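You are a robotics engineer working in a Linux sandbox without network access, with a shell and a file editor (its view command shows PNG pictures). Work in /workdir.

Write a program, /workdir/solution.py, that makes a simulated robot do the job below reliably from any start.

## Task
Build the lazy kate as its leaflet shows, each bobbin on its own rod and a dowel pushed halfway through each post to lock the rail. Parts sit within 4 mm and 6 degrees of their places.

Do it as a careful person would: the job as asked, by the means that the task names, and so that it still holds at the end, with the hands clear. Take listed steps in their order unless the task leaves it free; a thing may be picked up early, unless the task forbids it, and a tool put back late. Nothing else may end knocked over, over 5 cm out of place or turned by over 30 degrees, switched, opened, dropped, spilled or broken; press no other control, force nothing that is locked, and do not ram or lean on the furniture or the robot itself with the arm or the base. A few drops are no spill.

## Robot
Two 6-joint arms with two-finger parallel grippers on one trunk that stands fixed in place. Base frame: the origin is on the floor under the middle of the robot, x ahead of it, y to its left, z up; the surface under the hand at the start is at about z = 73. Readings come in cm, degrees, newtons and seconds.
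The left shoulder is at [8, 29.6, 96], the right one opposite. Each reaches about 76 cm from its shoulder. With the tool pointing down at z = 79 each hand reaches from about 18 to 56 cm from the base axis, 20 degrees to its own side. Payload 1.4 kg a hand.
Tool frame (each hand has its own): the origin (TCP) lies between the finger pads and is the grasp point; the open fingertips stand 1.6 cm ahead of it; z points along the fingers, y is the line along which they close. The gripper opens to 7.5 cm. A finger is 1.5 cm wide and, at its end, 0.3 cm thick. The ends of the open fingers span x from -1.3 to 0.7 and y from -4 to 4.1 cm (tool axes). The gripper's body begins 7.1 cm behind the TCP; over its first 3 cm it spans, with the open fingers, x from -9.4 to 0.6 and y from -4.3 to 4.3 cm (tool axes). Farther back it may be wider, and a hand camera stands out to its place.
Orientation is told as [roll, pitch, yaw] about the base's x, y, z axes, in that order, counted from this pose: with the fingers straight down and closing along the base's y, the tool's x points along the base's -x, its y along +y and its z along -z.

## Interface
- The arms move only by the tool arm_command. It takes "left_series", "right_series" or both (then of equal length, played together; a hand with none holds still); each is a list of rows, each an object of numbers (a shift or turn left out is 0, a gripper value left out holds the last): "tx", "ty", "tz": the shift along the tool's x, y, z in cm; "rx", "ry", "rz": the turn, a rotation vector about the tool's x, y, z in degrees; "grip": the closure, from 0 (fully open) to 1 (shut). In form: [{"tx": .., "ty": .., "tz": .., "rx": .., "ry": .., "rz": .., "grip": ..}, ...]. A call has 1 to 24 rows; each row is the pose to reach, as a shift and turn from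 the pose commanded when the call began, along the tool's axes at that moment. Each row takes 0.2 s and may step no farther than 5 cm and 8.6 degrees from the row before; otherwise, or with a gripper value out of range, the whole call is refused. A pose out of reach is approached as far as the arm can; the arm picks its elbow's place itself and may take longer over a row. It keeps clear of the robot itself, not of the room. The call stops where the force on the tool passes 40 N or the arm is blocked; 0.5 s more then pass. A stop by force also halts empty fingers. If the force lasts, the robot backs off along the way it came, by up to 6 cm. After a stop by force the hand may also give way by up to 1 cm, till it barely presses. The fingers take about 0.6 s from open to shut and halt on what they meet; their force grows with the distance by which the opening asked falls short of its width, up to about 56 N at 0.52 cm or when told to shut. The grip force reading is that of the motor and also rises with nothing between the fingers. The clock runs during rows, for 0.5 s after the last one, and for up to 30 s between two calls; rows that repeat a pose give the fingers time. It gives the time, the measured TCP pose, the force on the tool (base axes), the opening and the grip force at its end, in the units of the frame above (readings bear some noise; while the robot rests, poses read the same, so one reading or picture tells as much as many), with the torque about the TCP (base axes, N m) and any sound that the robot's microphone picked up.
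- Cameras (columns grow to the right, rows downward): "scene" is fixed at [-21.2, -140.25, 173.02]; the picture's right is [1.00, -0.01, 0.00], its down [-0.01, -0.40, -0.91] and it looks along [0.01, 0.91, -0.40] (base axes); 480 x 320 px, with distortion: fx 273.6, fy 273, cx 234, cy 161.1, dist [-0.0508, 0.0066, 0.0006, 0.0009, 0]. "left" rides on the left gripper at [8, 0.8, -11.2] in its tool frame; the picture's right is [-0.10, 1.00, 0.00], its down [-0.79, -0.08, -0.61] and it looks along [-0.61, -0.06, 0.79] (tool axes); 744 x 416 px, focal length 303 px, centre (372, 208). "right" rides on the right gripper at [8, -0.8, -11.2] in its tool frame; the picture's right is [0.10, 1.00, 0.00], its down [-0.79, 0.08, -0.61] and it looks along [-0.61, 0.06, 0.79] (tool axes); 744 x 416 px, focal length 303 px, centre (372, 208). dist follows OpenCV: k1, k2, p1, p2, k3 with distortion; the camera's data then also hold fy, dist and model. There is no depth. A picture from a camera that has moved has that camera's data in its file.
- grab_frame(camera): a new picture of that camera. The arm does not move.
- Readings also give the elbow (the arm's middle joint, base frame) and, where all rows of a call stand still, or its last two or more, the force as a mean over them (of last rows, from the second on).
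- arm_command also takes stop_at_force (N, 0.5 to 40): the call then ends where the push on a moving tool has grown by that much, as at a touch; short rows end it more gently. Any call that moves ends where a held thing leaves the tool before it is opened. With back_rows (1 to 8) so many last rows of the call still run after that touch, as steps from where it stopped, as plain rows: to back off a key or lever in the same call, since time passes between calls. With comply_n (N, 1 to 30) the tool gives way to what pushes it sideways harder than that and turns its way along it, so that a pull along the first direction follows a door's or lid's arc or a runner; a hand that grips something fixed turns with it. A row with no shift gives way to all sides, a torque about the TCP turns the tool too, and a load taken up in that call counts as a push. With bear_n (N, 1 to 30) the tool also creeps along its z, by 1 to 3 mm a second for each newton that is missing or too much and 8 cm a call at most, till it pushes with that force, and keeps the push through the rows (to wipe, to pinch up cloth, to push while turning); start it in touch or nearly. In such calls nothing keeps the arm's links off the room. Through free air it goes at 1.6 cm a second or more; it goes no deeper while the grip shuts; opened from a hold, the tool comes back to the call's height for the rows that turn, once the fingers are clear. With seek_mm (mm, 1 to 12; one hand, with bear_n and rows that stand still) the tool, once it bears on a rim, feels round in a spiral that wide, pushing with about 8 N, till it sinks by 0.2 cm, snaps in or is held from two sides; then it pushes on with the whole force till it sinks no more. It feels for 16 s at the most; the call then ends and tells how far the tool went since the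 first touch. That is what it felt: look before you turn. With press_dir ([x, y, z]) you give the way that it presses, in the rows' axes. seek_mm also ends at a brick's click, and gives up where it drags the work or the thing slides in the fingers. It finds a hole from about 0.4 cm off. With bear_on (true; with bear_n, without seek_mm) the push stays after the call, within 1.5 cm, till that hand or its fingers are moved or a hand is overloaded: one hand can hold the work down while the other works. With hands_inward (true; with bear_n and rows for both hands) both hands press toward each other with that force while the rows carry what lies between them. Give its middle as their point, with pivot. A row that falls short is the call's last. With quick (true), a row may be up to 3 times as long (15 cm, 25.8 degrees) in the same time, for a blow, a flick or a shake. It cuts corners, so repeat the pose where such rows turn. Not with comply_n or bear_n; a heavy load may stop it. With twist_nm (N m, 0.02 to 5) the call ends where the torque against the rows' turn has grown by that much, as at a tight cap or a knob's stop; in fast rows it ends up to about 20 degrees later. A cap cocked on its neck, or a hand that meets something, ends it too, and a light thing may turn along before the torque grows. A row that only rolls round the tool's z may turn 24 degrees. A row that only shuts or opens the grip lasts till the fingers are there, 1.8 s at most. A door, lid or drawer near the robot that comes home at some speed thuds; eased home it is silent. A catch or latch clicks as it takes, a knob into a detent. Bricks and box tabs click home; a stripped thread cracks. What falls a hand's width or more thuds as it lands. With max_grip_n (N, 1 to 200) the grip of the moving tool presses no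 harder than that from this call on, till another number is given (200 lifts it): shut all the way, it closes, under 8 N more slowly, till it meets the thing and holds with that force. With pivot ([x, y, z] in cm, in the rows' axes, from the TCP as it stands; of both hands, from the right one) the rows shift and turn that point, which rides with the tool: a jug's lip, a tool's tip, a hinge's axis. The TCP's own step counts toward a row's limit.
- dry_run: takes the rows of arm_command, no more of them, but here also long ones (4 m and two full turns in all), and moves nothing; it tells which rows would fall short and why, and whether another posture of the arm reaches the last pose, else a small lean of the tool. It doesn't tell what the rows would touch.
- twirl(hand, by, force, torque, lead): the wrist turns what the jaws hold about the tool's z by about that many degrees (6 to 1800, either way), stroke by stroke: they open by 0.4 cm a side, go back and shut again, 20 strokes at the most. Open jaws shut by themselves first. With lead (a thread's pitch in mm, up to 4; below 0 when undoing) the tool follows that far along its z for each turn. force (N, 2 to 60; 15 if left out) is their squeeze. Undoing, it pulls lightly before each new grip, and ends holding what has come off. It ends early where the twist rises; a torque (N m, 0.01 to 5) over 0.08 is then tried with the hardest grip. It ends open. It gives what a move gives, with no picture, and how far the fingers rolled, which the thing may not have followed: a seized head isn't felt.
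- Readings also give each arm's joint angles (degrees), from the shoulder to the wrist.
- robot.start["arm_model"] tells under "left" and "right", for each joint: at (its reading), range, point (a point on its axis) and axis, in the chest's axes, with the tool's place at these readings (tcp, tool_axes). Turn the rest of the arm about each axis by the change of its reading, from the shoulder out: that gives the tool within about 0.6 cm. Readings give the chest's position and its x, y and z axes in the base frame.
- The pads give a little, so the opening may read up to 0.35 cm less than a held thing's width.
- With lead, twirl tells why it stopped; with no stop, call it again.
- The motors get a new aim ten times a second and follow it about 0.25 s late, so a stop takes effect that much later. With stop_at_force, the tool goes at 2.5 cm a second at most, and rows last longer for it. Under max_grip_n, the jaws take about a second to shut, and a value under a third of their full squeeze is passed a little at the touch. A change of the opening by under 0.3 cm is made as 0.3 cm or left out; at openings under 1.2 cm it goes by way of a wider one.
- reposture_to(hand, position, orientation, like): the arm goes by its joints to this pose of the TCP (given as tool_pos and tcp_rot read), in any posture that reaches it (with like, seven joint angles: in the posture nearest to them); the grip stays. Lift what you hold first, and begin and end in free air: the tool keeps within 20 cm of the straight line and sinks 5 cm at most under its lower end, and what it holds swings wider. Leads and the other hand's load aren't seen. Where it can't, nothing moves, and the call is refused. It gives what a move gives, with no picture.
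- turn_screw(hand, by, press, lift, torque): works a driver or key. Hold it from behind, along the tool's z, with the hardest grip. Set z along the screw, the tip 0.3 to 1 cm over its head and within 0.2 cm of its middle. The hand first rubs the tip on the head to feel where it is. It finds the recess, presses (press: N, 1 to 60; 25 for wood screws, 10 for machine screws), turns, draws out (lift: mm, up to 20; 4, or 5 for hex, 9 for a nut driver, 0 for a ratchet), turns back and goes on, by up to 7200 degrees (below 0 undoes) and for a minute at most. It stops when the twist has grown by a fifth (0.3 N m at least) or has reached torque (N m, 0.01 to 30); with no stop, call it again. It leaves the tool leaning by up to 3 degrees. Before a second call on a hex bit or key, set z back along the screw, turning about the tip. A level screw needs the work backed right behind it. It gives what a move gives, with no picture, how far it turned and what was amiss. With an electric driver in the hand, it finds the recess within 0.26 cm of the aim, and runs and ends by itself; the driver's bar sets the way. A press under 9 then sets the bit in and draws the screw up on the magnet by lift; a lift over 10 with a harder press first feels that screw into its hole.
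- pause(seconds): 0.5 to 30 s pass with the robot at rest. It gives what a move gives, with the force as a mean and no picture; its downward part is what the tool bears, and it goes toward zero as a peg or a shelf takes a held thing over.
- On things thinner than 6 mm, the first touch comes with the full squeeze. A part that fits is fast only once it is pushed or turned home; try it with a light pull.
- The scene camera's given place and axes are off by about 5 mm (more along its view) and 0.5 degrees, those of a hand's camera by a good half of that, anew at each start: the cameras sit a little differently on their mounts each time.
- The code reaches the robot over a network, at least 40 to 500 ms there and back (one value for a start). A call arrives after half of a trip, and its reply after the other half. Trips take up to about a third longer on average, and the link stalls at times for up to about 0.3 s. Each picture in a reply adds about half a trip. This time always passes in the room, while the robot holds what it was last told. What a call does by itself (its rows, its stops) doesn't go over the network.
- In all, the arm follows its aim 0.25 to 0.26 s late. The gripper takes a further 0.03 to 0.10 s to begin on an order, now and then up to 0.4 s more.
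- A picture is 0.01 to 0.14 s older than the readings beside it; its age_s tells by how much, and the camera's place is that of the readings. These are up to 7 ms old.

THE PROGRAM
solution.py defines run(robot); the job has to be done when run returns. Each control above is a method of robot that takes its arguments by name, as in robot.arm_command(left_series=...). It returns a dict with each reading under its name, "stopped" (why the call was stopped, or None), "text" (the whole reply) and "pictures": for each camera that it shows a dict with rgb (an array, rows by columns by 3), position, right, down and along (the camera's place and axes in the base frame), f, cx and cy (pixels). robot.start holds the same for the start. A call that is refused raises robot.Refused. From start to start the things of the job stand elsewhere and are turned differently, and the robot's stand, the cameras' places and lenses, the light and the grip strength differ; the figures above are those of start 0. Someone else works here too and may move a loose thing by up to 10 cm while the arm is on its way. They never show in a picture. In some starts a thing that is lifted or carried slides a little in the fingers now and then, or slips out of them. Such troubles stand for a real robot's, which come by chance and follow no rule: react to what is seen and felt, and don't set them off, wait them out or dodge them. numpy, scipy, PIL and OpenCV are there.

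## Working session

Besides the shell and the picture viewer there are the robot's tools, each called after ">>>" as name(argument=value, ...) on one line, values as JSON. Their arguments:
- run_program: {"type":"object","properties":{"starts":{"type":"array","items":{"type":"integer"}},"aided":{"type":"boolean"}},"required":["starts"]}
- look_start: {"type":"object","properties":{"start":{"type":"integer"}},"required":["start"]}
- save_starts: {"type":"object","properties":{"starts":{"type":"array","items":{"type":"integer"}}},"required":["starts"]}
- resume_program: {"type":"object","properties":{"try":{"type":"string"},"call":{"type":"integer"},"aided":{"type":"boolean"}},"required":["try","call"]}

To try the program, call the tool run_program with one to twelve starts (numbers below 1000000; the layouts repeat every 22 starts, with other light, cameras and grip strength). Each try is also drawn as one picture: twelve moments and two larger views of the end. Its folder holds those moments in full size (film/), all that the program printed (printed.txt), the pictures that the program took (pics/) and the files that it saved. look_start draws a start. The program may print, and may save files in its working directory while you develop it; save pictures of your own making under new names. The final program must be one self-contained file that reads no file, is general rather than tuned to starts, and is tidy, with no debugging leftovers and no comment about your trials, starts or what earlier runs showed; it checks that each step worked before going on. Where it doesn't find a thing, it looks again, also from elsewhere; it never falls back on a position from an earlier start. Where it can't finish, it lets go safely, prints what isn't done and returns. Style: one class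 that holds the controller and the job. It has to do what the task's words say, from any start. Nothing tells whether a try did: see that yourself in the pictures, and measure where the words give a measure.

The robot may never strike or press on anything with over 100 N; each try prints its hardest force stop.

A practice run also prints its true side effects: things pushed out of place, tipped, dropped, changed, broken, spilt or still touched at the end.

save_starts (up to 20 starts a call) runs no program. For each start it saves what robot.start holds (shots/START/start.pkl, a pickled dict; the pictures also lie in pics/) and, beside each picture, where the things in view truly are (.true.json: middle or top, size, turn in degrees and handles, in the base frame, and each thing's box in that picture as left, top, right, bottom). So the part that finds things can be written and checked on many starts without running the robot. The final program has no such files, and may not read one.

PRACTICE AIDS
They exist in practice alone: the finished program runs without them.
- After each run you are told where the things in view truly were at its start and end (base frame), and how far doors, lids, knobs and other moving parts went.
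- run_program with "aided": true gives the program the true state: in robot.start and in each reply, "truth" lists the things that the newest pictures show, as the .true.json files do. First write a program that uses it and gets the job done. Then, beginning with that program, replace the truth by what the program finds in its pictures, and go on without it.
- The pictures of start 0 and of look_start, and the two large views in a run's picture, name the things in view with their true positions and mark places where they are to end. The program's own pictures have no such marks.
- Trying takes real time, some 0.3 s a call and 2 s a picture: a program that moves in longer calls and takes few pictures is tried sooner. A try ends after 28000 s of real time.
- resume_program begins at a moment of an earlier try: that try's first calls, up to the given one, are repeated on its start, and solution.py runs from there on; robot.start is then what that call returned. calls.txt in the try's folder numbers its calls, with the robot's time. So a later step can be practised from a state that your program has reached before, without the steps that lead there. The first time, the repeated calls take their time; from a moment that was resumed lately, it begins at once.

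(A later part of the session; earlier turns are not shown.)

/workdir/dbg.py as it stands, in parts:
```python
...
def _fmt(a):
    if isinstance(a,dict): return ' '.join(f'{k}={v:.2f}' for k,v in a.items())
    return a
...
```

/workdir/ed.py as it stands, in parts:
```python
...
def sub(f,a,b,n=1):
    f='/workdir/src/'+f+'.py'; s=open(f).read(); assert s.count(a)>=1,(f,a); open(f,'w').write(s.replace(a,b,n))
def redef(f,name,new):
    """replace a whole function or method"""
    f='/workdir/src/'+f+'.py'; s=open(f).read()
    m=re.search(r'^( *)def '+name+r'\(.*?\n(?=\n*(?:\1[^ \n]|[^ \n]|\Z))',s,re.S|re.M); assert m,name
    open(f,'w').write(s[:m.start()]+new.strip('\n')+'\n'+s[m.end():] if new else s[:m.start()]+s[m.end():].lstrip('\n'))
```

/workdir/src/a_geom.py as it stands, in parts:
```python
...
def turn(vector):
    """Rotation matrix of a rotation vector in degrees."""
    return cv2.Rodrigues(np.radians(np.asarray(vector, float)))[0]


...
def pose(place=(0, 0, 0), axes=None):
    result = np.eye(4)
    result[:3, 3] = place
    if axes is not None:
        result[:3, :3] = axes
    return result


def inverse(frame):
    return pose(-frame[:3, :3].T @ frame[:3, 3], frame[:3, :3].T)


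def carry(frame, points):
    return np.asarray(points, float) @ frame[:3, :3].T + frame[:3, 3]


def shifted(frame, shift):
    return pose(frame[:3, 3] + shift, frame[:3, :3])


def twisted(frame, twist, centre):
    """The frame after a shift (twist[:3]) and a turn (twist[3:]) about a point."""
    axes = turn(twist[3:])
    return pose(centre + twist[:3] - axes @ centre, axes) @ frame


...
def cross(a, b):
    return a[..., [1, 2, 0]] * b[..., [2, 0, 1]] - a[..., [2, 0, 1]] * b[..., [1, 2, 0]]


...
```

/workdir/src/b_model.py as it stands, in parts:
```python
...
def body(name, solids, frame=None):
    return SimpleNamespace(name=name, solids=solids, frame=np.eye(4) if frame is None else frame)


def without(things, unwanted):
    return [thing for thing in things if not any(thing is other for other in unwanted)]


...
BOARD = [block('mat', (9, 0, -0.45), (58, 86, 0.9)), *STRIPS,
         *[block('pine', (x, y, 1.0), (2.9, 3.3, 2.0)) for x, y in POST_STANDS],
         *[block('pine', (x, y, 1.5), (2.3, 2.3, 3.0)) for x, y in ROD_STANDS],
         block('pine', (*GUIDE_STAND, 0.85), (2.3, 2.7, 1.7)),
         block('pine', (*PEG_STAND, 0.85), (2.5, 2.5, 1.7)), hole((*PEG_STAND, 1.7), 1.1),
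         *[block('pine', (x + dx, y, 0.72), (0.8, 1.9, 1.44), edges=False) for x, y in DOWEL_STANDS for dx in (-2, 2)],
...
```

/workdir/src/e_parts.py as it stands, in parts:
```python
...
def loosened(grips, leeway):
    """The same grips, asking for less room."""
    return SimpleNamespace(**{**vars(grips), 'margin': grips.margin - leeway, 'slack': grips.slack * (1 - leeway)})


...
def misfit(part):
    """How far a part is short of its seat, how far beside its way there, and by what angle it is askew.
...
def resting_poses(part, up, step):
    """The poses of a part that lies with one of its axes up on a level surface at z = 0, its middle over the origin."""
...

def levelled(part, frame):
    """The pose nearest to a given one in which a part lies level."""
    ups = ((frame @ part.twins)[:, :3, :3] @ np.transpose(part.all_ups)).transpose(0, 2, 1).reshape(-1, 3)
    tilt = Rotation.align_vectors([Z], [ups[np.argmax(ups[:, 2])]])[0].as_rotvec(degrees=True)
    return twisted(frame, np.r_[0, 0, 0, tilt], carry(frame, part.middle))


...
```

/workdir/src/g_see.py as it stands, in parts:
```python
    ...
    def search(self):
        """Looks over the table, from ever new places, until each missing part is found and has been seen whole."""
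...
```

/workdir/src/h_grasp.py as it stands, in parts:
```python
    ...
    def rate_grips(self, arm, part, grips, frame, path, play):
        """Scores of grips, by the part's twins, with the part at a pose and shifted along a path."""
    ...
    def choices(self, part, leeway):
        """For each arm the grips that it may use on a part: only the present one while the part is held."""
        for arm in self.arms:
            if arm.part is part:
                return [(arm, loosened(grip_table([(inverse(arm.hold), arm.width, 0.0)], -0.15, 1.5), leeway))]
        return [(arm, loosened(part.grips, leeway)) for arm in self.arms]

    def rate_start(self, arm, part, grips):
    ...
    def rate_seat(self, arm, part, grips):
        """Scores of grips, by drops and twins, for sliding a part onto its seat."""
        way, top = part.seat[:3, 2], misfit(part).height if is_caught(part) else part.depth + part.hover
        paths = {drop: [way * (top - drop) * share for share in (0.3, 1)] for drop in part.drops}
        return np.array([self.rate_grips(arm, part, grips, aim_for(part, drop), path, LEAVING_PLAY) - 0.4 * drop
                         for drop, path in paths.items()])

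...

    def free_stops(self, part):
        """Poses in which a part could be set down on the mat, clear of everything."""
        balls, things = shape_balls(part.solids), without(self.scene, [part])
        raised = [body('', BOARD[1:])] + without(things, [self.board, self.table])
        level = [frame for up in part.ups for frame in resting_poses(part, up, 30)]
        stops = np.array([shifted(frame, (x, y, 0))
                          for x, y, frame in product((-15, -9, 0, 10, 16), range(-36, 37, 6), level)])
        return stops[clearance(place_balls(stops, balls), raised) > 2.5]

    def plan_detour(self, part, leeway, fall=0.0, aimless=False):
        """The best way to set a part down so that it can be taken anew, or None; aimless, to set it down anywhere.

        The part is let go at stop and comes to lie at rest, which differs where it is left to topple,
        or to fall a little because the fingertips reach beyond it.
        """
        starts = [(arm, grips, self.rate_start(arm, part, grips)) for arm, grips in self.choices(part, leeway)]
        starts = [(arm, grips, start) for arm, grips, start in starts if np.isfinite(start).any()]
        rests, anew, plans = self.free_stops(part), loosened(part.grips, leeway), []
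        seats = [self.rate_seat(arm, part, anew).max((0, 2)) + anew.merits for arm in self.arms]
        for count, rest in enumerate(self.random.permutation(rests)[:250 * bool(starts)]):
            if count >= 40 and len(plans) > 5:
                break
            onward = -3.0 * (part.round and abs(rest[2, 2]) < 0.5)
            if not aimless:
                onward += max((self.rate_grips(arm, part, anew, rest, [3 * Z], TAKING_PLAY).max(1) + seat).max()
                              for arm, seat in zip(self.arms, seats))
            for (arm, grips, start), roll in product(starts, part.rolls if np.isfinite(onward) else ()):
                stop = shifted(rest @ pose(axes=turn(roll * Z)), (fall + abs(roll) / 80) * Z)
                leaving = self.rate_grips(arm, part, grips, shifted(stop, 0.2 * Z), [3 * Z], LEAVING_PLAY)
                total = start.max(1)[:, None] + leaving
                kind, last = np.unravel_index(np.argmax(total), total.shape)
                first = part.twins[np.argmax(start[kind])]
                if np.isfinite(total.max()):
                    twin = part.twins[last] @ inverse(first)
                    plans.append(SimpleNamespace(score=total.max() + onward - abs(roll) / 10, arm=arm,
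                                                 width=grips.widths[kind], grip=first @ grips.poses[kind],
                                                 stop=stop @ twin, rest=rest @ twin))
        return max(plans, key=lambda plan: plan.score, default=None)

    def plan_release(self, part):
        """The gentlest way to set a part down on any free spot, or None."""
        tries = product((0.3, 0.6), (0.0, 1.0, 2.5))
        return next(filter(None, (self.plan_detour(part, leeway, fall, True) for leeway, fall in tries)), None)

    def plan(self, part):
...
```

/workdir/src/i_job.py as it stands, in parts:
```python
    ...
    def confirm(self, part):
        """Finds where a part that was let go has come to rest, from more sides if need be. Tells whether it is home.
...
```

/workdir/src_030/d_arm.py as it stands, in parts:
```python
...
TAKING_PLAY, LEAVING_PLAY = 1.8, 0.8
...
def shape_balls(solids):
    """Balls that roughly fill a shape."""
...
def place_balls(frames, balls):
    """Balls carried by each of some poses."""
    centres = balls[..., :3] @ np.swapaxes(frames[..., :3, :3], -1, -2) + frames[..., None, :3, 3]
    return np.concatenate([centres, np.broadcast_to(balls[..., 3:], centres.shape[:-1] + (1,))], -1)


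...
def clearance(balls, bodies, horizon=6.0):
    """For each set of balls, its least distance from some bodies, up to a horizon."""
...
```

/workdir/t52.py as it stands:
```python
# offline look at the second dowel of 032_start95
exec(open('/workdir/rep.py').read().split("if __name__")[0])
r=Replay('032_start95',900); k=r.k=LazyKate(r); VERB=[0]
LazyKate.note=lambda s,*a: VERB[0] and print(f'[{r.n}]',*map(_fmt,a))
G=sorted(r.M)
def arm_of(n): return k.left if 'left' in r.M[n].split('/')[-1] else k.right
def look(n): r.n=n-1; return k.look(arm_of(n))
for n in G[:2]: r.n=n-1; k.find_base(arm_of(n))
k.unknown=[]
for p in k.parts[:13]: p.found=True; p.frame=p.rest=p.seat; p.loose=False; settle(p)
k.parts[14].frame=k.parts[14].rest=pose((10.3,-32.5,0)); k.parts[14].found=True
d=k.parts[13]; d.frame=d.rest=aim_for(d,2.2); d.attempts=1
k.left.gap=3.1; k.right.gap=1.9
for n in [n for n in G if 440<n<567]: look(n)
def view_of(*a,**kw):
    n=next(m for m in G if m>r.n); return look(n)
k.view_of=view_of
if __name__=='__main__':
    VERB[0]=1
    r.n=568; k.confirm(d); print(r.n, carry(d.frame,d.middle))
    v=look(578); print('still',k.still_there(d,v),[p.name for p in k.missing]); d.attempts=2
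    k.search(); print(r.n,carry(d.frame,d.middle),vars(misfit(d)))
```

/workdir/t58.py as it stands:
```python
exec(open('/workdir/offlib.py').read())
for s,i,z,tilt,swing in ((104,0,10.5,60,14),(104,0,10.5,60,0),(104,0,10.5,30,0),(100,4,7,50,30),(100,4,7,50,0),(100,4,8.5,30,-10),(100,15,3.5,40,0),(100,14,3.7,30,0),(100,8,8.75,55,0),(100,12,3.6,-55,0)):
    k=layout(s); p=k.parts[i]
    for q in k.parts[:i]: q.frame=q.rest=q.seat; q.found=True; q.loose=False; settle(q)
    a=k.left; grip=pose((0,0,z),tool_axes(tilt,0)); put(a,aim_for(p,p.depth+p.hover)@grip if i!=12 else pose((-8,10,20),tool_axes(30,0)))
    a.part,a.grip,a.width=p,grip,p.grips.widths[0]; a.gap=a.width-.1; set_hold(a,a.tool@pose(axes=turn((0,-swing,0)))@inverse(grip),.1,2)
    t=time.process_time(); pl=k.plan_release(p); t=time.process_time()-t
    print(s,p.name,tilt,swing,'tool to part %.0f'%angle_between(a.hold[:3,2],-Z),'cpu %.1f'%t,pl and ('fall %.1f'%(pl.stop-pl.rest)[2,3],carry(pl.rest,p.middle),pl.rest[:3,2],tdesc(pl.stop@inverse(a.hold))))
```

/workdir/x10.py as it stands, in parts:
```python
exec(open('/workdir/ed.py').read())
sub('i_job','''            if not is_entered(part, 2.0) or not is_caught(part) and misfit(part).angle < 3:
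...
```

```bash
cd /workdir && cat > /tmp/e1.py <<'E'
exec(open('/workdir/ed.py').read())
redef('src/h_grasp.py','free_stops','''    def free_stops(self, part, room):
        """Poses in which a part could be set down on the mat, with some room around it."""
        balls, things = shape_balls(part.solids), without(self.scene, [part])
        raised = [body('', BOARD[1:])] + without(things, [self.board, self.table])
        level = [frame for up in part.ups for frame in resting_poses(part, up, 30)]
        stops = np.array([shifted(frame, (x, y, 0))
                          for x, y, frame in product((-15, -9, 0, 5, 10, 13, 16), range(-36, 37, 6), level)])
        return stops[clearance(place_balls(stops, balls), raised) > room]
''')
redef('src/h_grasp.py','plan_detour','''    def plan_detour(self, part, leeway, fall=0.0, floor=-np.inf):
        """The best way to set a part down so that it can be taken anew, or None.

        The part is let go at stop and comes to lie at rest, which differs where it is left to topple or to fall
        a little. floor is the score of a spot from which it can't be brought to its seat.
        """
        starts = [(arm, grips, self.rate_start(arm, part, grips)) for arm, grips in self.choices(part, leeway)]
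        starts = [(arm, grips, start) for arm, grips, start in starts if np.isfinite(start).any()]
        rests, anew, plans = self.free_stops(part, 2.7 - 2 * leeway), loosened(part.grips, leeway), []
        seats = [self.rate_seat(arm, part, anew).max((0, 2)) + anew.merits for arm in self.arms]
        for count, rest in enumerate(self.random.permutation(rests)[:300 * bool(starts)]):
            if count >= 40 and len(plans) > 5:
                break
            ways = []
            for (arm, grips, start), (stop, merit) in product(starts, poises(part, rest, fall)):
                leaving = self.rate_grips(arm, part, grips, shifted(stop, 0.2 * Z), [3 * Z], LEAVING_PLAY)
                total = start.max(1)[:, None] + leaving
                kind, last = np.unravel_index(np.argmax(total), total.shape)
                first = part.twins[np.argmax(start[kind])]
                twin = part.twins[last] @ inverse(first)
                ways.append(SimpleNamespace(score=total.max() + merit, arm=arm, width=grips.widths[kind],
                                            grip=first @ grips.poses[kind], stop=stop @ twin, rest=rest @ twin))
            plan = max(ways, key=lambda way: way.score)
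            if np.isfinite(plan.score):
                plan.score += max(floor, *[(self.rate_grips(arm, part, anew, rest, [3 * Z], TAKING_PLAY).max(1)
                                            + seat).max() for arm, seat in zip(self.arms, seats)])
            if np.isfinite(plan.score):
                plans.append(plan)
        return max(plans, key=lambda plan: plan.score, default=None)
''')
redef('src/h_grasp.py','plan_release','''    def plan_release(self, part):
        """The gentlest way to set a part down on any free spot, or None."""
        tries = product((0.3, 0.6), (0.0, 1.0, 2.5, 4.0))
        return next(filter(None, (self.plan_detour(part, leeway, fall, -20) for leeway, fall in tries)), None)
''')
sub('src/e_parts.py','''def levelled(part, frame):''','''def poises(part, rest, fall):
    """Poses, with their merits, from which a part comes to a resting one: rolled, raised or tipped up at one end.

    A round part on its side may roll on, so it is kept from the table's front edge.
    """
    middle, tip = carry(rest, part.middle), cross(rest[:3, 2], Z)
    rolling = part.round and tip.any() and abs(rest[2, 2]) < 0.5
    pitch = np.degrees(np.arcsin(min(2 * fall / part.length, 0.6)))
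    return [(twisted(rest @ pose(axes=turn(roll * Z)), np.r_[(fall + abs(roll) / 80) * Z, angle * tip], middle),
             abs(angle) / 30 - abs(roll) / 10 - rolling * (3 + 3 * (middle[0] < -5)))
            for roll, angle in product(part.rolls, {0, pitch, -pitch})]


def levelled(part, frame):''')
sub('src/e_parts.py','part.round and tip.any() and abs','part.round and abs')
E
python /tmp/e1.py && sed -i 's/^for s,i,z,tilt,swing in .*/for s,i,z,tilt,swing in ((104,0,10.5,60,14),(104,0,10.5,60,0),(104,1,10.5,30,0),(100,4,7,50,30),(100,4,7,50,0),(100,4,8.5,30,-10),(100,15,3.5,40,0),(100,14,3.7,30,0),(100,8,8.75,55,0),(100,12,3.6,-55,0),(100,5,.25,15,0)):/' t58.py && python t58.py
```

```text
Traceback (most recent call last):
  File "/tmp/e1.py", line 2, in <module>
    redef('src/h_grasp.py','free_stops','''    def free_stops(self, part, room):
    ~~~~~^^^^^^^^^^^^^^^^^^^^^^^^^^^^^^^^^^^^^^^^^^^^^^^^^^^^^^^^^^^^^^^^^^^^^^^
  File "<string>", line 6, in redef
FileNotFoundError: [Errno 2] No such file or directory: '/workdir/src/src/h_grasp.py.py'
```

```bash
cd /workdir && cat ed.py && sed -i "s#'src/h_grasp.py'#'h_grasp'#g; s#'src/e_parts.py'#'e_parts'#g" /tmp/e1.py && python /tmp/e1.py && sed -i 's/^for s,i,z,tilt,swing in .*/for s,i,z,tilt,swing in ((104,0,10.5,60,14),(104,0,10.5,60,0),(104,1,10.5,30,0),(100,4,7,50,30),(100,4,7,50,0),(100,4,8.5,30,-10),(100,15,3.5,40,0),(100,14,3.7,30,0),(100,8,8.75,55,0),(100,12,3.6,-55,0),(100,5,.25,15,0)):/' t58.py && python t58.py
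```

```text
import re
def sub(f,a,b,n=1):
    f='/workdir/src/'+f+'.py'; s=open(f).read(); assert s.count(a)>=1,(f,a); open(f,'w').write(s.replace(a,b,n))
def redef(f,name,new):
    """replace a whole function or method"""
    f='/workdir/src/'+f+'.py'; s=open(f).read()
    m=re.search(r'^( *)def '+name+r'\(.*?\n(?=\n*(?:\1[^ \n]|[^ \n]|\Z))',s,re.S|re.M); assert m,name
    open(f,'w').write(s[:m.start()]+new.strip('\n')+'\n'+s[m.end():] if new else s[:m.start()]+s[m.end():].lstrip('\n'))
104 post 60 14 tool to part 46 cpu 0.5 ('fall -0.0', array([16.  , 24.  ,  1.19]), array([-0.5 , -0.87,  0.  ]), 'tilt 37 head 60')
104 post 60 0 tool to part 60 cpu 0.2 ('fall 0.0', array([ 5.  , 36.  ,  1.19]), array([0., 1., 0.]), 'tilt 30 head -90')
104 post 30 0 tool to part 30 cpu 0.7 ('fall 0.0', array([ 5.  , 30.  ,  1.39]), array([0., 1., 0.]), 'tilt 75 head -59')
100 rod 50 30 tool to part 20 cpu 0.8 ('fall -0.0', array([-15.  ,  24.  ,   0.39]), array([ 0.,  1., -0.]), 'tilt 72 head -69')
100 rod 50 0 tool to part 50 cpu 1.4 ('fall 0.0', array([10.  ,  0.  ,  0.39]), array([-0.,  1., -0.]), 'tilt 32 head -90')
100 rod 30 -10 tool to part 40 cpu 1.9 ('fall 0.0', array([10.  ,  0.  ,  0.39]), array([-0.,  1., -0.]), 'tilt 31 head -90')
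100 guide 40 0 tool to part 40 cpu 1.1 ('fall -0.0', array([-15.  ,  30.  ,   0.69]), array([-0., -1.,  0.]), 'tilt 36 head 90')
100 peg 30 0 tool to part 30 cpu 0.3 ('fall 0.0', array([ 5.  , 36.  ,  2.35]), array([0., 0., 1.]), 'tilt 30 head 30')
100 yellow bobbin 55 0 tool to part 55 cpu 0.9 ('fall 0.0', array([  0., -24.,   5.]), array([0., 0., 1.]), 'tilt 55 head -45')
100 dowel -55 0 tool to part 55 cpu 2.2 ('fall -0.0', array([13.  , 12.  ,  0.35]), array([-0.5 ,  0.87, -0.  ]), 'tilt 21 head -25')
100 washer 15 0 tool to part 15 cpu 0.6 ('fall 1.0', array([-15.  ,  18.  ,   0.25]), array([0., 0., 1.]), 'tilt 15 head 0')
```

```bash
cd /workdir && cat t16.py && ls shots | tr '\n' ' ' && cat inj.py inj_stop.py && cat mk.py fin.py
```

```text
# kinematic dry run of the whole job: no vision, arms follow exactly
exec(open('/workdir/offlib.py').read())
class K(LazyKate):
    def play(s,arm,postures,rest=1,**o):
        s.rows+=len(postures); s.calls+=1
        J=np.array(postures); sl=joint_room(arm.linkage,J).min()
        if sl<0: s.log.append(f'LIMIT {arm.side} {sl:.0f} {s.cur.name}')
        put(arm,tool_at(arm,postures[-1]))
    def command(s,arm,rows,**o):
        if 'grip' in rows[0]:
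            g=(1-rows[0]['grip'])*7.5; arm.gap=g if g>0.01 else s.w
    def look(s,arm): s.looks+=1; arm.view=SimpleNamespace(arm=arm,frame=arm.tool@arm.camera); return arm.view
    def audit(s,*a): pass
    def track_held(s,*a): return True
    def sight(s,*a): return True
    def sight_hosts(s,part,views,steady=False):
        for h in part.hosts: h.doubt=spread_of((0.01,0.01,0.01),0.01) if len(views)>2 else h.spread
    def sight_seated(s,part,views): part.doubt=spread_of(.01,.01); return SimpleNamespace(share=1,count=100,bars=PLAIN_BARS)
    def take(s,part,plan): s.w=plan.width; return LazyKate.take(s,part,plan)
    def note(s,*a):
        if a[0]=="STEP": s.cur=s.nxt or s.cur
        if a[0]=="PLAN" and ("bobbin" in a[1] or "washer" in a[1]) and not any(x.part for x in s.arms): s.log.append(f"{a[1][:3]} z{a[5][2]:.1f} t{np.degrees(np.arccos(-a[7][2])):.0f} d{a[9]}")
        if a[0]=='TROUBLE' or (a[0]=='route' and (a[2]>30 or a[3]>45)): s.log.append(f'{s.cur.name} {a}')
    def save(s,p): s.nxt=p
    def truth(s,p): return ''
for n in map(int,sys.argv[1:]):
    k=layout(n); k.__class__=K; k.rows=k.calls=k.looks=0; k.log=[]; t0=time.process_time(); k.cur=k.parts[0]
    for a in k.arms: k.park(a)
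    k.build(); print(n,'rows',k.rows,'calls',k.calls,'looks',k.looks,'cpu %.0f'%(time.process_time()-t0),*k.log,sep=' | ')
0 1 10 100 104 11 12 13 14 15 16 17 18 19 2 20 21 3 4 5 6 7 8 80 81 82 83 84 85 86 87 88 89 9 90 91 92 95 
# practice only: lets parts fall on their way, to exercise the recovery
DROP={}; SKIP=()
_travel=LazyKate.travel; _install=LazyKate.install; _join=LazyKate.join
def _join2(self,part,plan,stir):
    self.carrying=True
    try: return _join(self,part,plan,stir)
    finally: self.carrying=False
def _travel2(self,arm,tool,may_park=True):
    p=arm.part
    if p and getattr(self,'carrying',0) and not hasattr(p,'dropped'):
        p.dropped=True; i=[q is p for q in self.parts].index(True)
        if self.rng.uniform()<DROP.get(i,0):
            route=self.find_route(arm,joints_for(arm,tool))
            if route is not None:
                P=self.paced(arm,route); P=P[:max(2,int(len(P)*self.rng.uniform(.15,.9)))]
                self.play(arm,P,rest=0); self.note('DROP',i,p.name,carry(p.frame,p.middle))
                arm.part=None; self.set_gap(arm,arm.gap+1.2); self.robot.pause(seconds=.5); arm.part=p; self.set_gap(arm,0)
    return _travel(self,arm,tool,may_park)
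def _install2(self,part):
    i=[q is part for q in self.parts].index(True)
    if i in SKIP and not hasattr(part,'skipped'):
        self.search(); part.skipped=True
    elif part.attempts>(7 if part.through else 6) or any(hasattr(h,'skipped') for h in part.hosts):
        self.note('GIVE UP',i,part.name,self.truth(part)); part.skipped=True
        for a in self.arms:
            if a.part: self.put_away(a)
        if not part.found: part.found=True; part.frame=part.rest=pose((0,0,-40)); part.loose=False
    else: return _install(self,part)
LazyKate.unseated=property(lambda s:[p for p in s.parts if not p.seated and not hasattr(p,'skipped')])
LazyKate.travel=_travel2; LazyKate.install=_install2; LazyKate.join=_join2
LazyKate.recheck_=LazyKate.recheck
LazyKate.recheck=lambda s,p:None if hasattr(p,'skipped') else s.recheck_(p)
def main(robot):
    k=LazyKate(robot); k.rng=np.random.default_rng(int(np.asarray(robot.start['pictures']['scene']['rgb']).sum()))
    for g,p in (((0,1),.4),((2,3,4),1),((5,6,7),1),((8,9,10),1),((11,),.3),((15,),1)): DROP[int(k.rng.choice(g))]=p
    k.build()
_install=LazyKate.install
def _inst2(self,part):
    if part.attempts>(5 if part.name=='dowel' else 1): raise KeyError('cut short')
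    return _install(self,part)
LazyKate.install=_inst2
import glob,sys
src=''.join(open(f).read() for f in sorted(glob.glob('/workdir/src/[a-y]_*.py')))
out=src+'\n'+open('/workdir/dbg.py').read()+'\n'+''.join(open(f).read() for f in sys.argv[1:])
compile(out,'s','exec')
open('/workdir/solution.py','w').write(out)
import glob,re
src=''.join(open(f).read() for f in sorted(glob.glob('/workdir/src/[a-y]_*.py')))
src=src.replace("            if self.unknown:\n                self.find_kit()\n","            self.find_kit()\n")
src=''.join(l for l in src.splitlines(True) if not re.match(r'\s*self\.(note|trace)\(',l))
src=src.rstrip('\n')+'\n\n\ndef run(robot):\n    LazyKate(robot).build()\n'
compile(src,'s','exec'); assert 'note(' not in src and 'truth' not in src
open('/workdir/solution.py','w').write(src)
```

```bash
cd /workdir && cat > t53.py <<'E'
exec(open('/workdir/t52.py').read().rsplit("if __name__",1)[0])
VERB[0]=1
r.n=568; k.confirm(d); look(572); look(574); look(578); d.found=False; d.attempts=2
_l=k.look
def lk(arm):
    n=max(m for m in G if m<=max(r.n,578) and arm_of(m) is arm); keep=r.n; r.n=n-1; v=_l(arm); r.n=keep; return v
def look(n): r.n=n-1; return _l(arm_of(n))
k.look=lk
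for i in range(3):
    k.search(); print('FOUND',r.n,carry(d.frame,d.middle),d.frame[:3,2],_fmt(vars(misfit(d))))
    try: p=k.plan(d); print('PLAN',p.arm.side,p.score,p.stop is None); d.found=False
    except RuntimeError as e: print(e)
E
(timeout 500 python t53.py 2>&1 | tail -40 | cut -c1-200) ; (timeout 280 python t16.py 0 3 7 | cut -c1-600) & (timeout 280 python t16.py 12 15 20 | cut -c1-600); wait
```

```text
[569] anchor left 1.0 119 [-0.   -0.01 -0.01 -0.   -0.01 -0.01]
[570] anchor right 0.97 168 [-0.01 -0.02 -0.04 -0.07  0.01  0.01]
[570] seated dowel [(0.73, 67, 2.17), (0.71, 68, 2.15), (0.75, 69, 2.19)]
[570] sight post True 0.81 199 [-0.03 -0.07  0.01  0.08 -0.11  0.66]
[570] CONFIRM dowel True height=2.14 aside=0.32 angle=2.30 rise=0.00  axial 0.03
[572] anchor left 0.94 165 [ 0.1  -0.15 -0.01 -0.07  0.1  -0.13]
[574] anchor left 0.91 116 [ 0.07 -0.26 -0.18 -0.15  0.03 -0.13]
[578] anchor left 0.99 177 [ 0.06 -0.02 -0.02  0.07  0.07  0.28]
[578] anchor left 0.99 177 [ 0.02 -0.01  0.    0.    0.02  0.03]
[570] anchor right 0.96 135 [-0.    0.   -0.01 -0.01 -0.01  0.  ]
[578] seated dowel [(0.68, 85, 2.25), (0.55, 47, 0.09), (0.74, 84, 2.23)]
[580] anchor left 0.93 231 [-0.06 -0.09 -0.03 -0.12  0.01  0.12]
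[580] seated dowel [(0.67, 117, 2.22), (0.64, 118, 2.21), (0.68, 118, 2.21)]
[582] anchor left 0.99 227 [-0.03 -0.04  0.04  0.14  0.09  0.09]
[582] seated dowel [(0.68, 118, 2.21), (0.65, 118, 2.21), (0.68, 117, 2.22)]
[582] sight post True 0.71 319 [-0.02 -0.05  0.02  0.11 -0.16 -0.29]
[582] CONFIRM dowel True height=2.19 aside=0.18 angle=4.38 rise=0.00  axial 0.02
FOUND 582 [-1.   12.69 15.15] [-1.    0.01 -0.08] height=2.19 aside=0.18 angle=4.38 rise=0.00
PLAN left 8.545087408999088 True
[582] anchor left 0.99 227 [-0.   -0.04  0.02  0.07  0.01  0.01]
[570] anchor right 0.97 168 [-0.01 -0.   -0.01 -0.   -0.02  0.  ]
[582] seated dowel [(0.84, 50, 2.14), (0.48, 29, 0.05), (0.78, 49, 2.06)]
[584] anchor left 0.98 243 [ 0.   -0.    0.01 -0.01  0.09  0.03]
[584] seated dowel [(0.85, 59, 2.24), (0.45, 29, 0.05), (0.83, 59, 2.24)]
[584] sight post True 0.88 200 [ 0.03 -0.04 -0.02  0.06  0.03  0.78]
[584] CONFIRM dowel True height=2.25 aside=0.15 angle=4.19 rise=0.00  axial 0.03
FOUND 584 [-1.03 12.69 15.15] [-1.   -0.   -0.07] height=2.25 aside=0.15 angle=4.19 rise=0.00
PLAN left 8.363932713842635 True
[584] anchor left 0.98 243 [ 0.01 -0.    0.01  0.    0.03  0.01]
[570] anchor right 0.96 120 [-0.01 -0.01 -0.01  0.   -0.02  0.01]
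[584] seated dowel [(0.77, 53, 2.24), (0.52, 29, -0.03), (0.79, 53, 2.25)]
[584] sight post True 0.88 194 [ 0.03 -0.04 -0.02  0.06  0.02  0.78]
[584] CONFIRM dowel True height=2.25 aside=0.16 angle=3.98 rise=0.00  axial 0.04
FOUND 584 [-1.04 12.69 15.15] [-1.   -0.   -0.07] height=2.25 aside=0.16 angle=3.98 rise=0.00
PLAN left 8.367103434487946 True
The lazy kate is built.
12 | rows | 2182 | calls | 217 | looks | 301 | cpu 6 | rod ('route', 'left', 60, 35.4, 4) | was z1.2 t25 d6 | was z1.2 t25 d5 | was z1.2 t15 d5 | yel z7.8 t45 d0.1 | blu z7.8 t45 d1.0 | red z8.8 t65 d2.0 | dowel ('TROUBLE', RuntimeError('the dowel does not sit right')) | dowel ('TROUBLE', RuntimeError('the dowel does not sit right')) | peg ('route', 'left', 60, 51.2, 3)
The lazy kate is built.
15 | rows | 2169 | calls | 217 | looks | 301 | cpu 7 | was z1.1 t35 d7 | was z1.2 t25 d6 | was z1.2 t15 d5 | yel z7.8 t35 d0.1 | blu z7.8 t35 d2.0 | red z7.8 t45 d2.0 | dowel ('TROUBLE', RuntimeError('the dowel does not sit right')) | dowel ('TROUBLE', RuntimeError('the dowel does not sit right'))
no truth peg
The lazy kate is built.
20 | rows | 2122 | calls | 217 | looks | 301 | cpu 7 | rod ('route', 'left', 60, 52.0, 3) | was z1.2 t25 d6 | was z1.2 t25 d5 | was z1.2 t15 d5 | yel z7.8 t65 d0.1 | blu z7.8 t45 d2.0 | red z7.8 t35 d2.0 | dowel ('TROUBLE', RuntimeError('the dowel does not sit right')) | dowel ('TROUBLE', RuntimeError('the dowel does not sit right'))
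The lazy kate is built.
0 | rows | 2076 | calls | 214 | looks | 301 | cpu 7 | rod ('route', 'left', 60, 51.8, 3) | was z1.2 t25 d6 | was z1.2 t25 d5 | was z1.2 t15 d5 | yel z7.8 t55 d0.1 | blu z7.8 t45 d2.0 | red z7.8 t55 d2.0 | dowel ('TROUBLE', RuntimeError('the dowel does not sit right')) | dowel ('TROUBLE', RuntimeError('the dowel does not sit right'))
The lazy kate is built.
3 | rows | 2104 | calls | 216 | looks | 301 | cpu 8 | rod ('route', 'left', 60, 52.0, 3) | was z1.2 t25 d6 | was z1.2 t25 d5 | was z1.2 t15 d5 | yel z7.8 t55 d0.1 | blu z7.8 t45 d2.0 | red z7.8 t55 d2.0 | dowel ('TROUBLE', RuntimeError('the dowel does not sit right')) | dowel ('TROUBLE', RuntimeError('the dowel does not sit right')) | peg ('route', 'left', 120, inf, None)
The lazy kate is built.
7 | rows | 2132 | calls | 216 | looks | 301 | cpu 7 | rod ('route', 'left', 60, 50.7, 3) | was z1.1 t35 d7 | was z1.2 t25 d5 | was z1.2 t15 d5 | yellow bobbin ('route', 'left', 60, 51.2, 2) | yel z7.8 t65 d0.1 | yellow bobbin ('route', 'left', 120, 16.0, 4) | blu z7.8 t35 d2.0 | red z7.8 t45 d2.0 | dowel ('TROUBLE', RuntimeError('the dowel does not sit right')) | dowel ('TROUBLE', RuntimeError('the dowel does not sit right'))
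```

```bash
cd /workdir && cp -r src src_034 && python fin.py && cp solution.py final_034.py && awk 'length>120' solution.py | head; python -m pyflakes solution.py 2>&1 | head; python mk.py
```

```text
python3.13: No module named pyflakes
```

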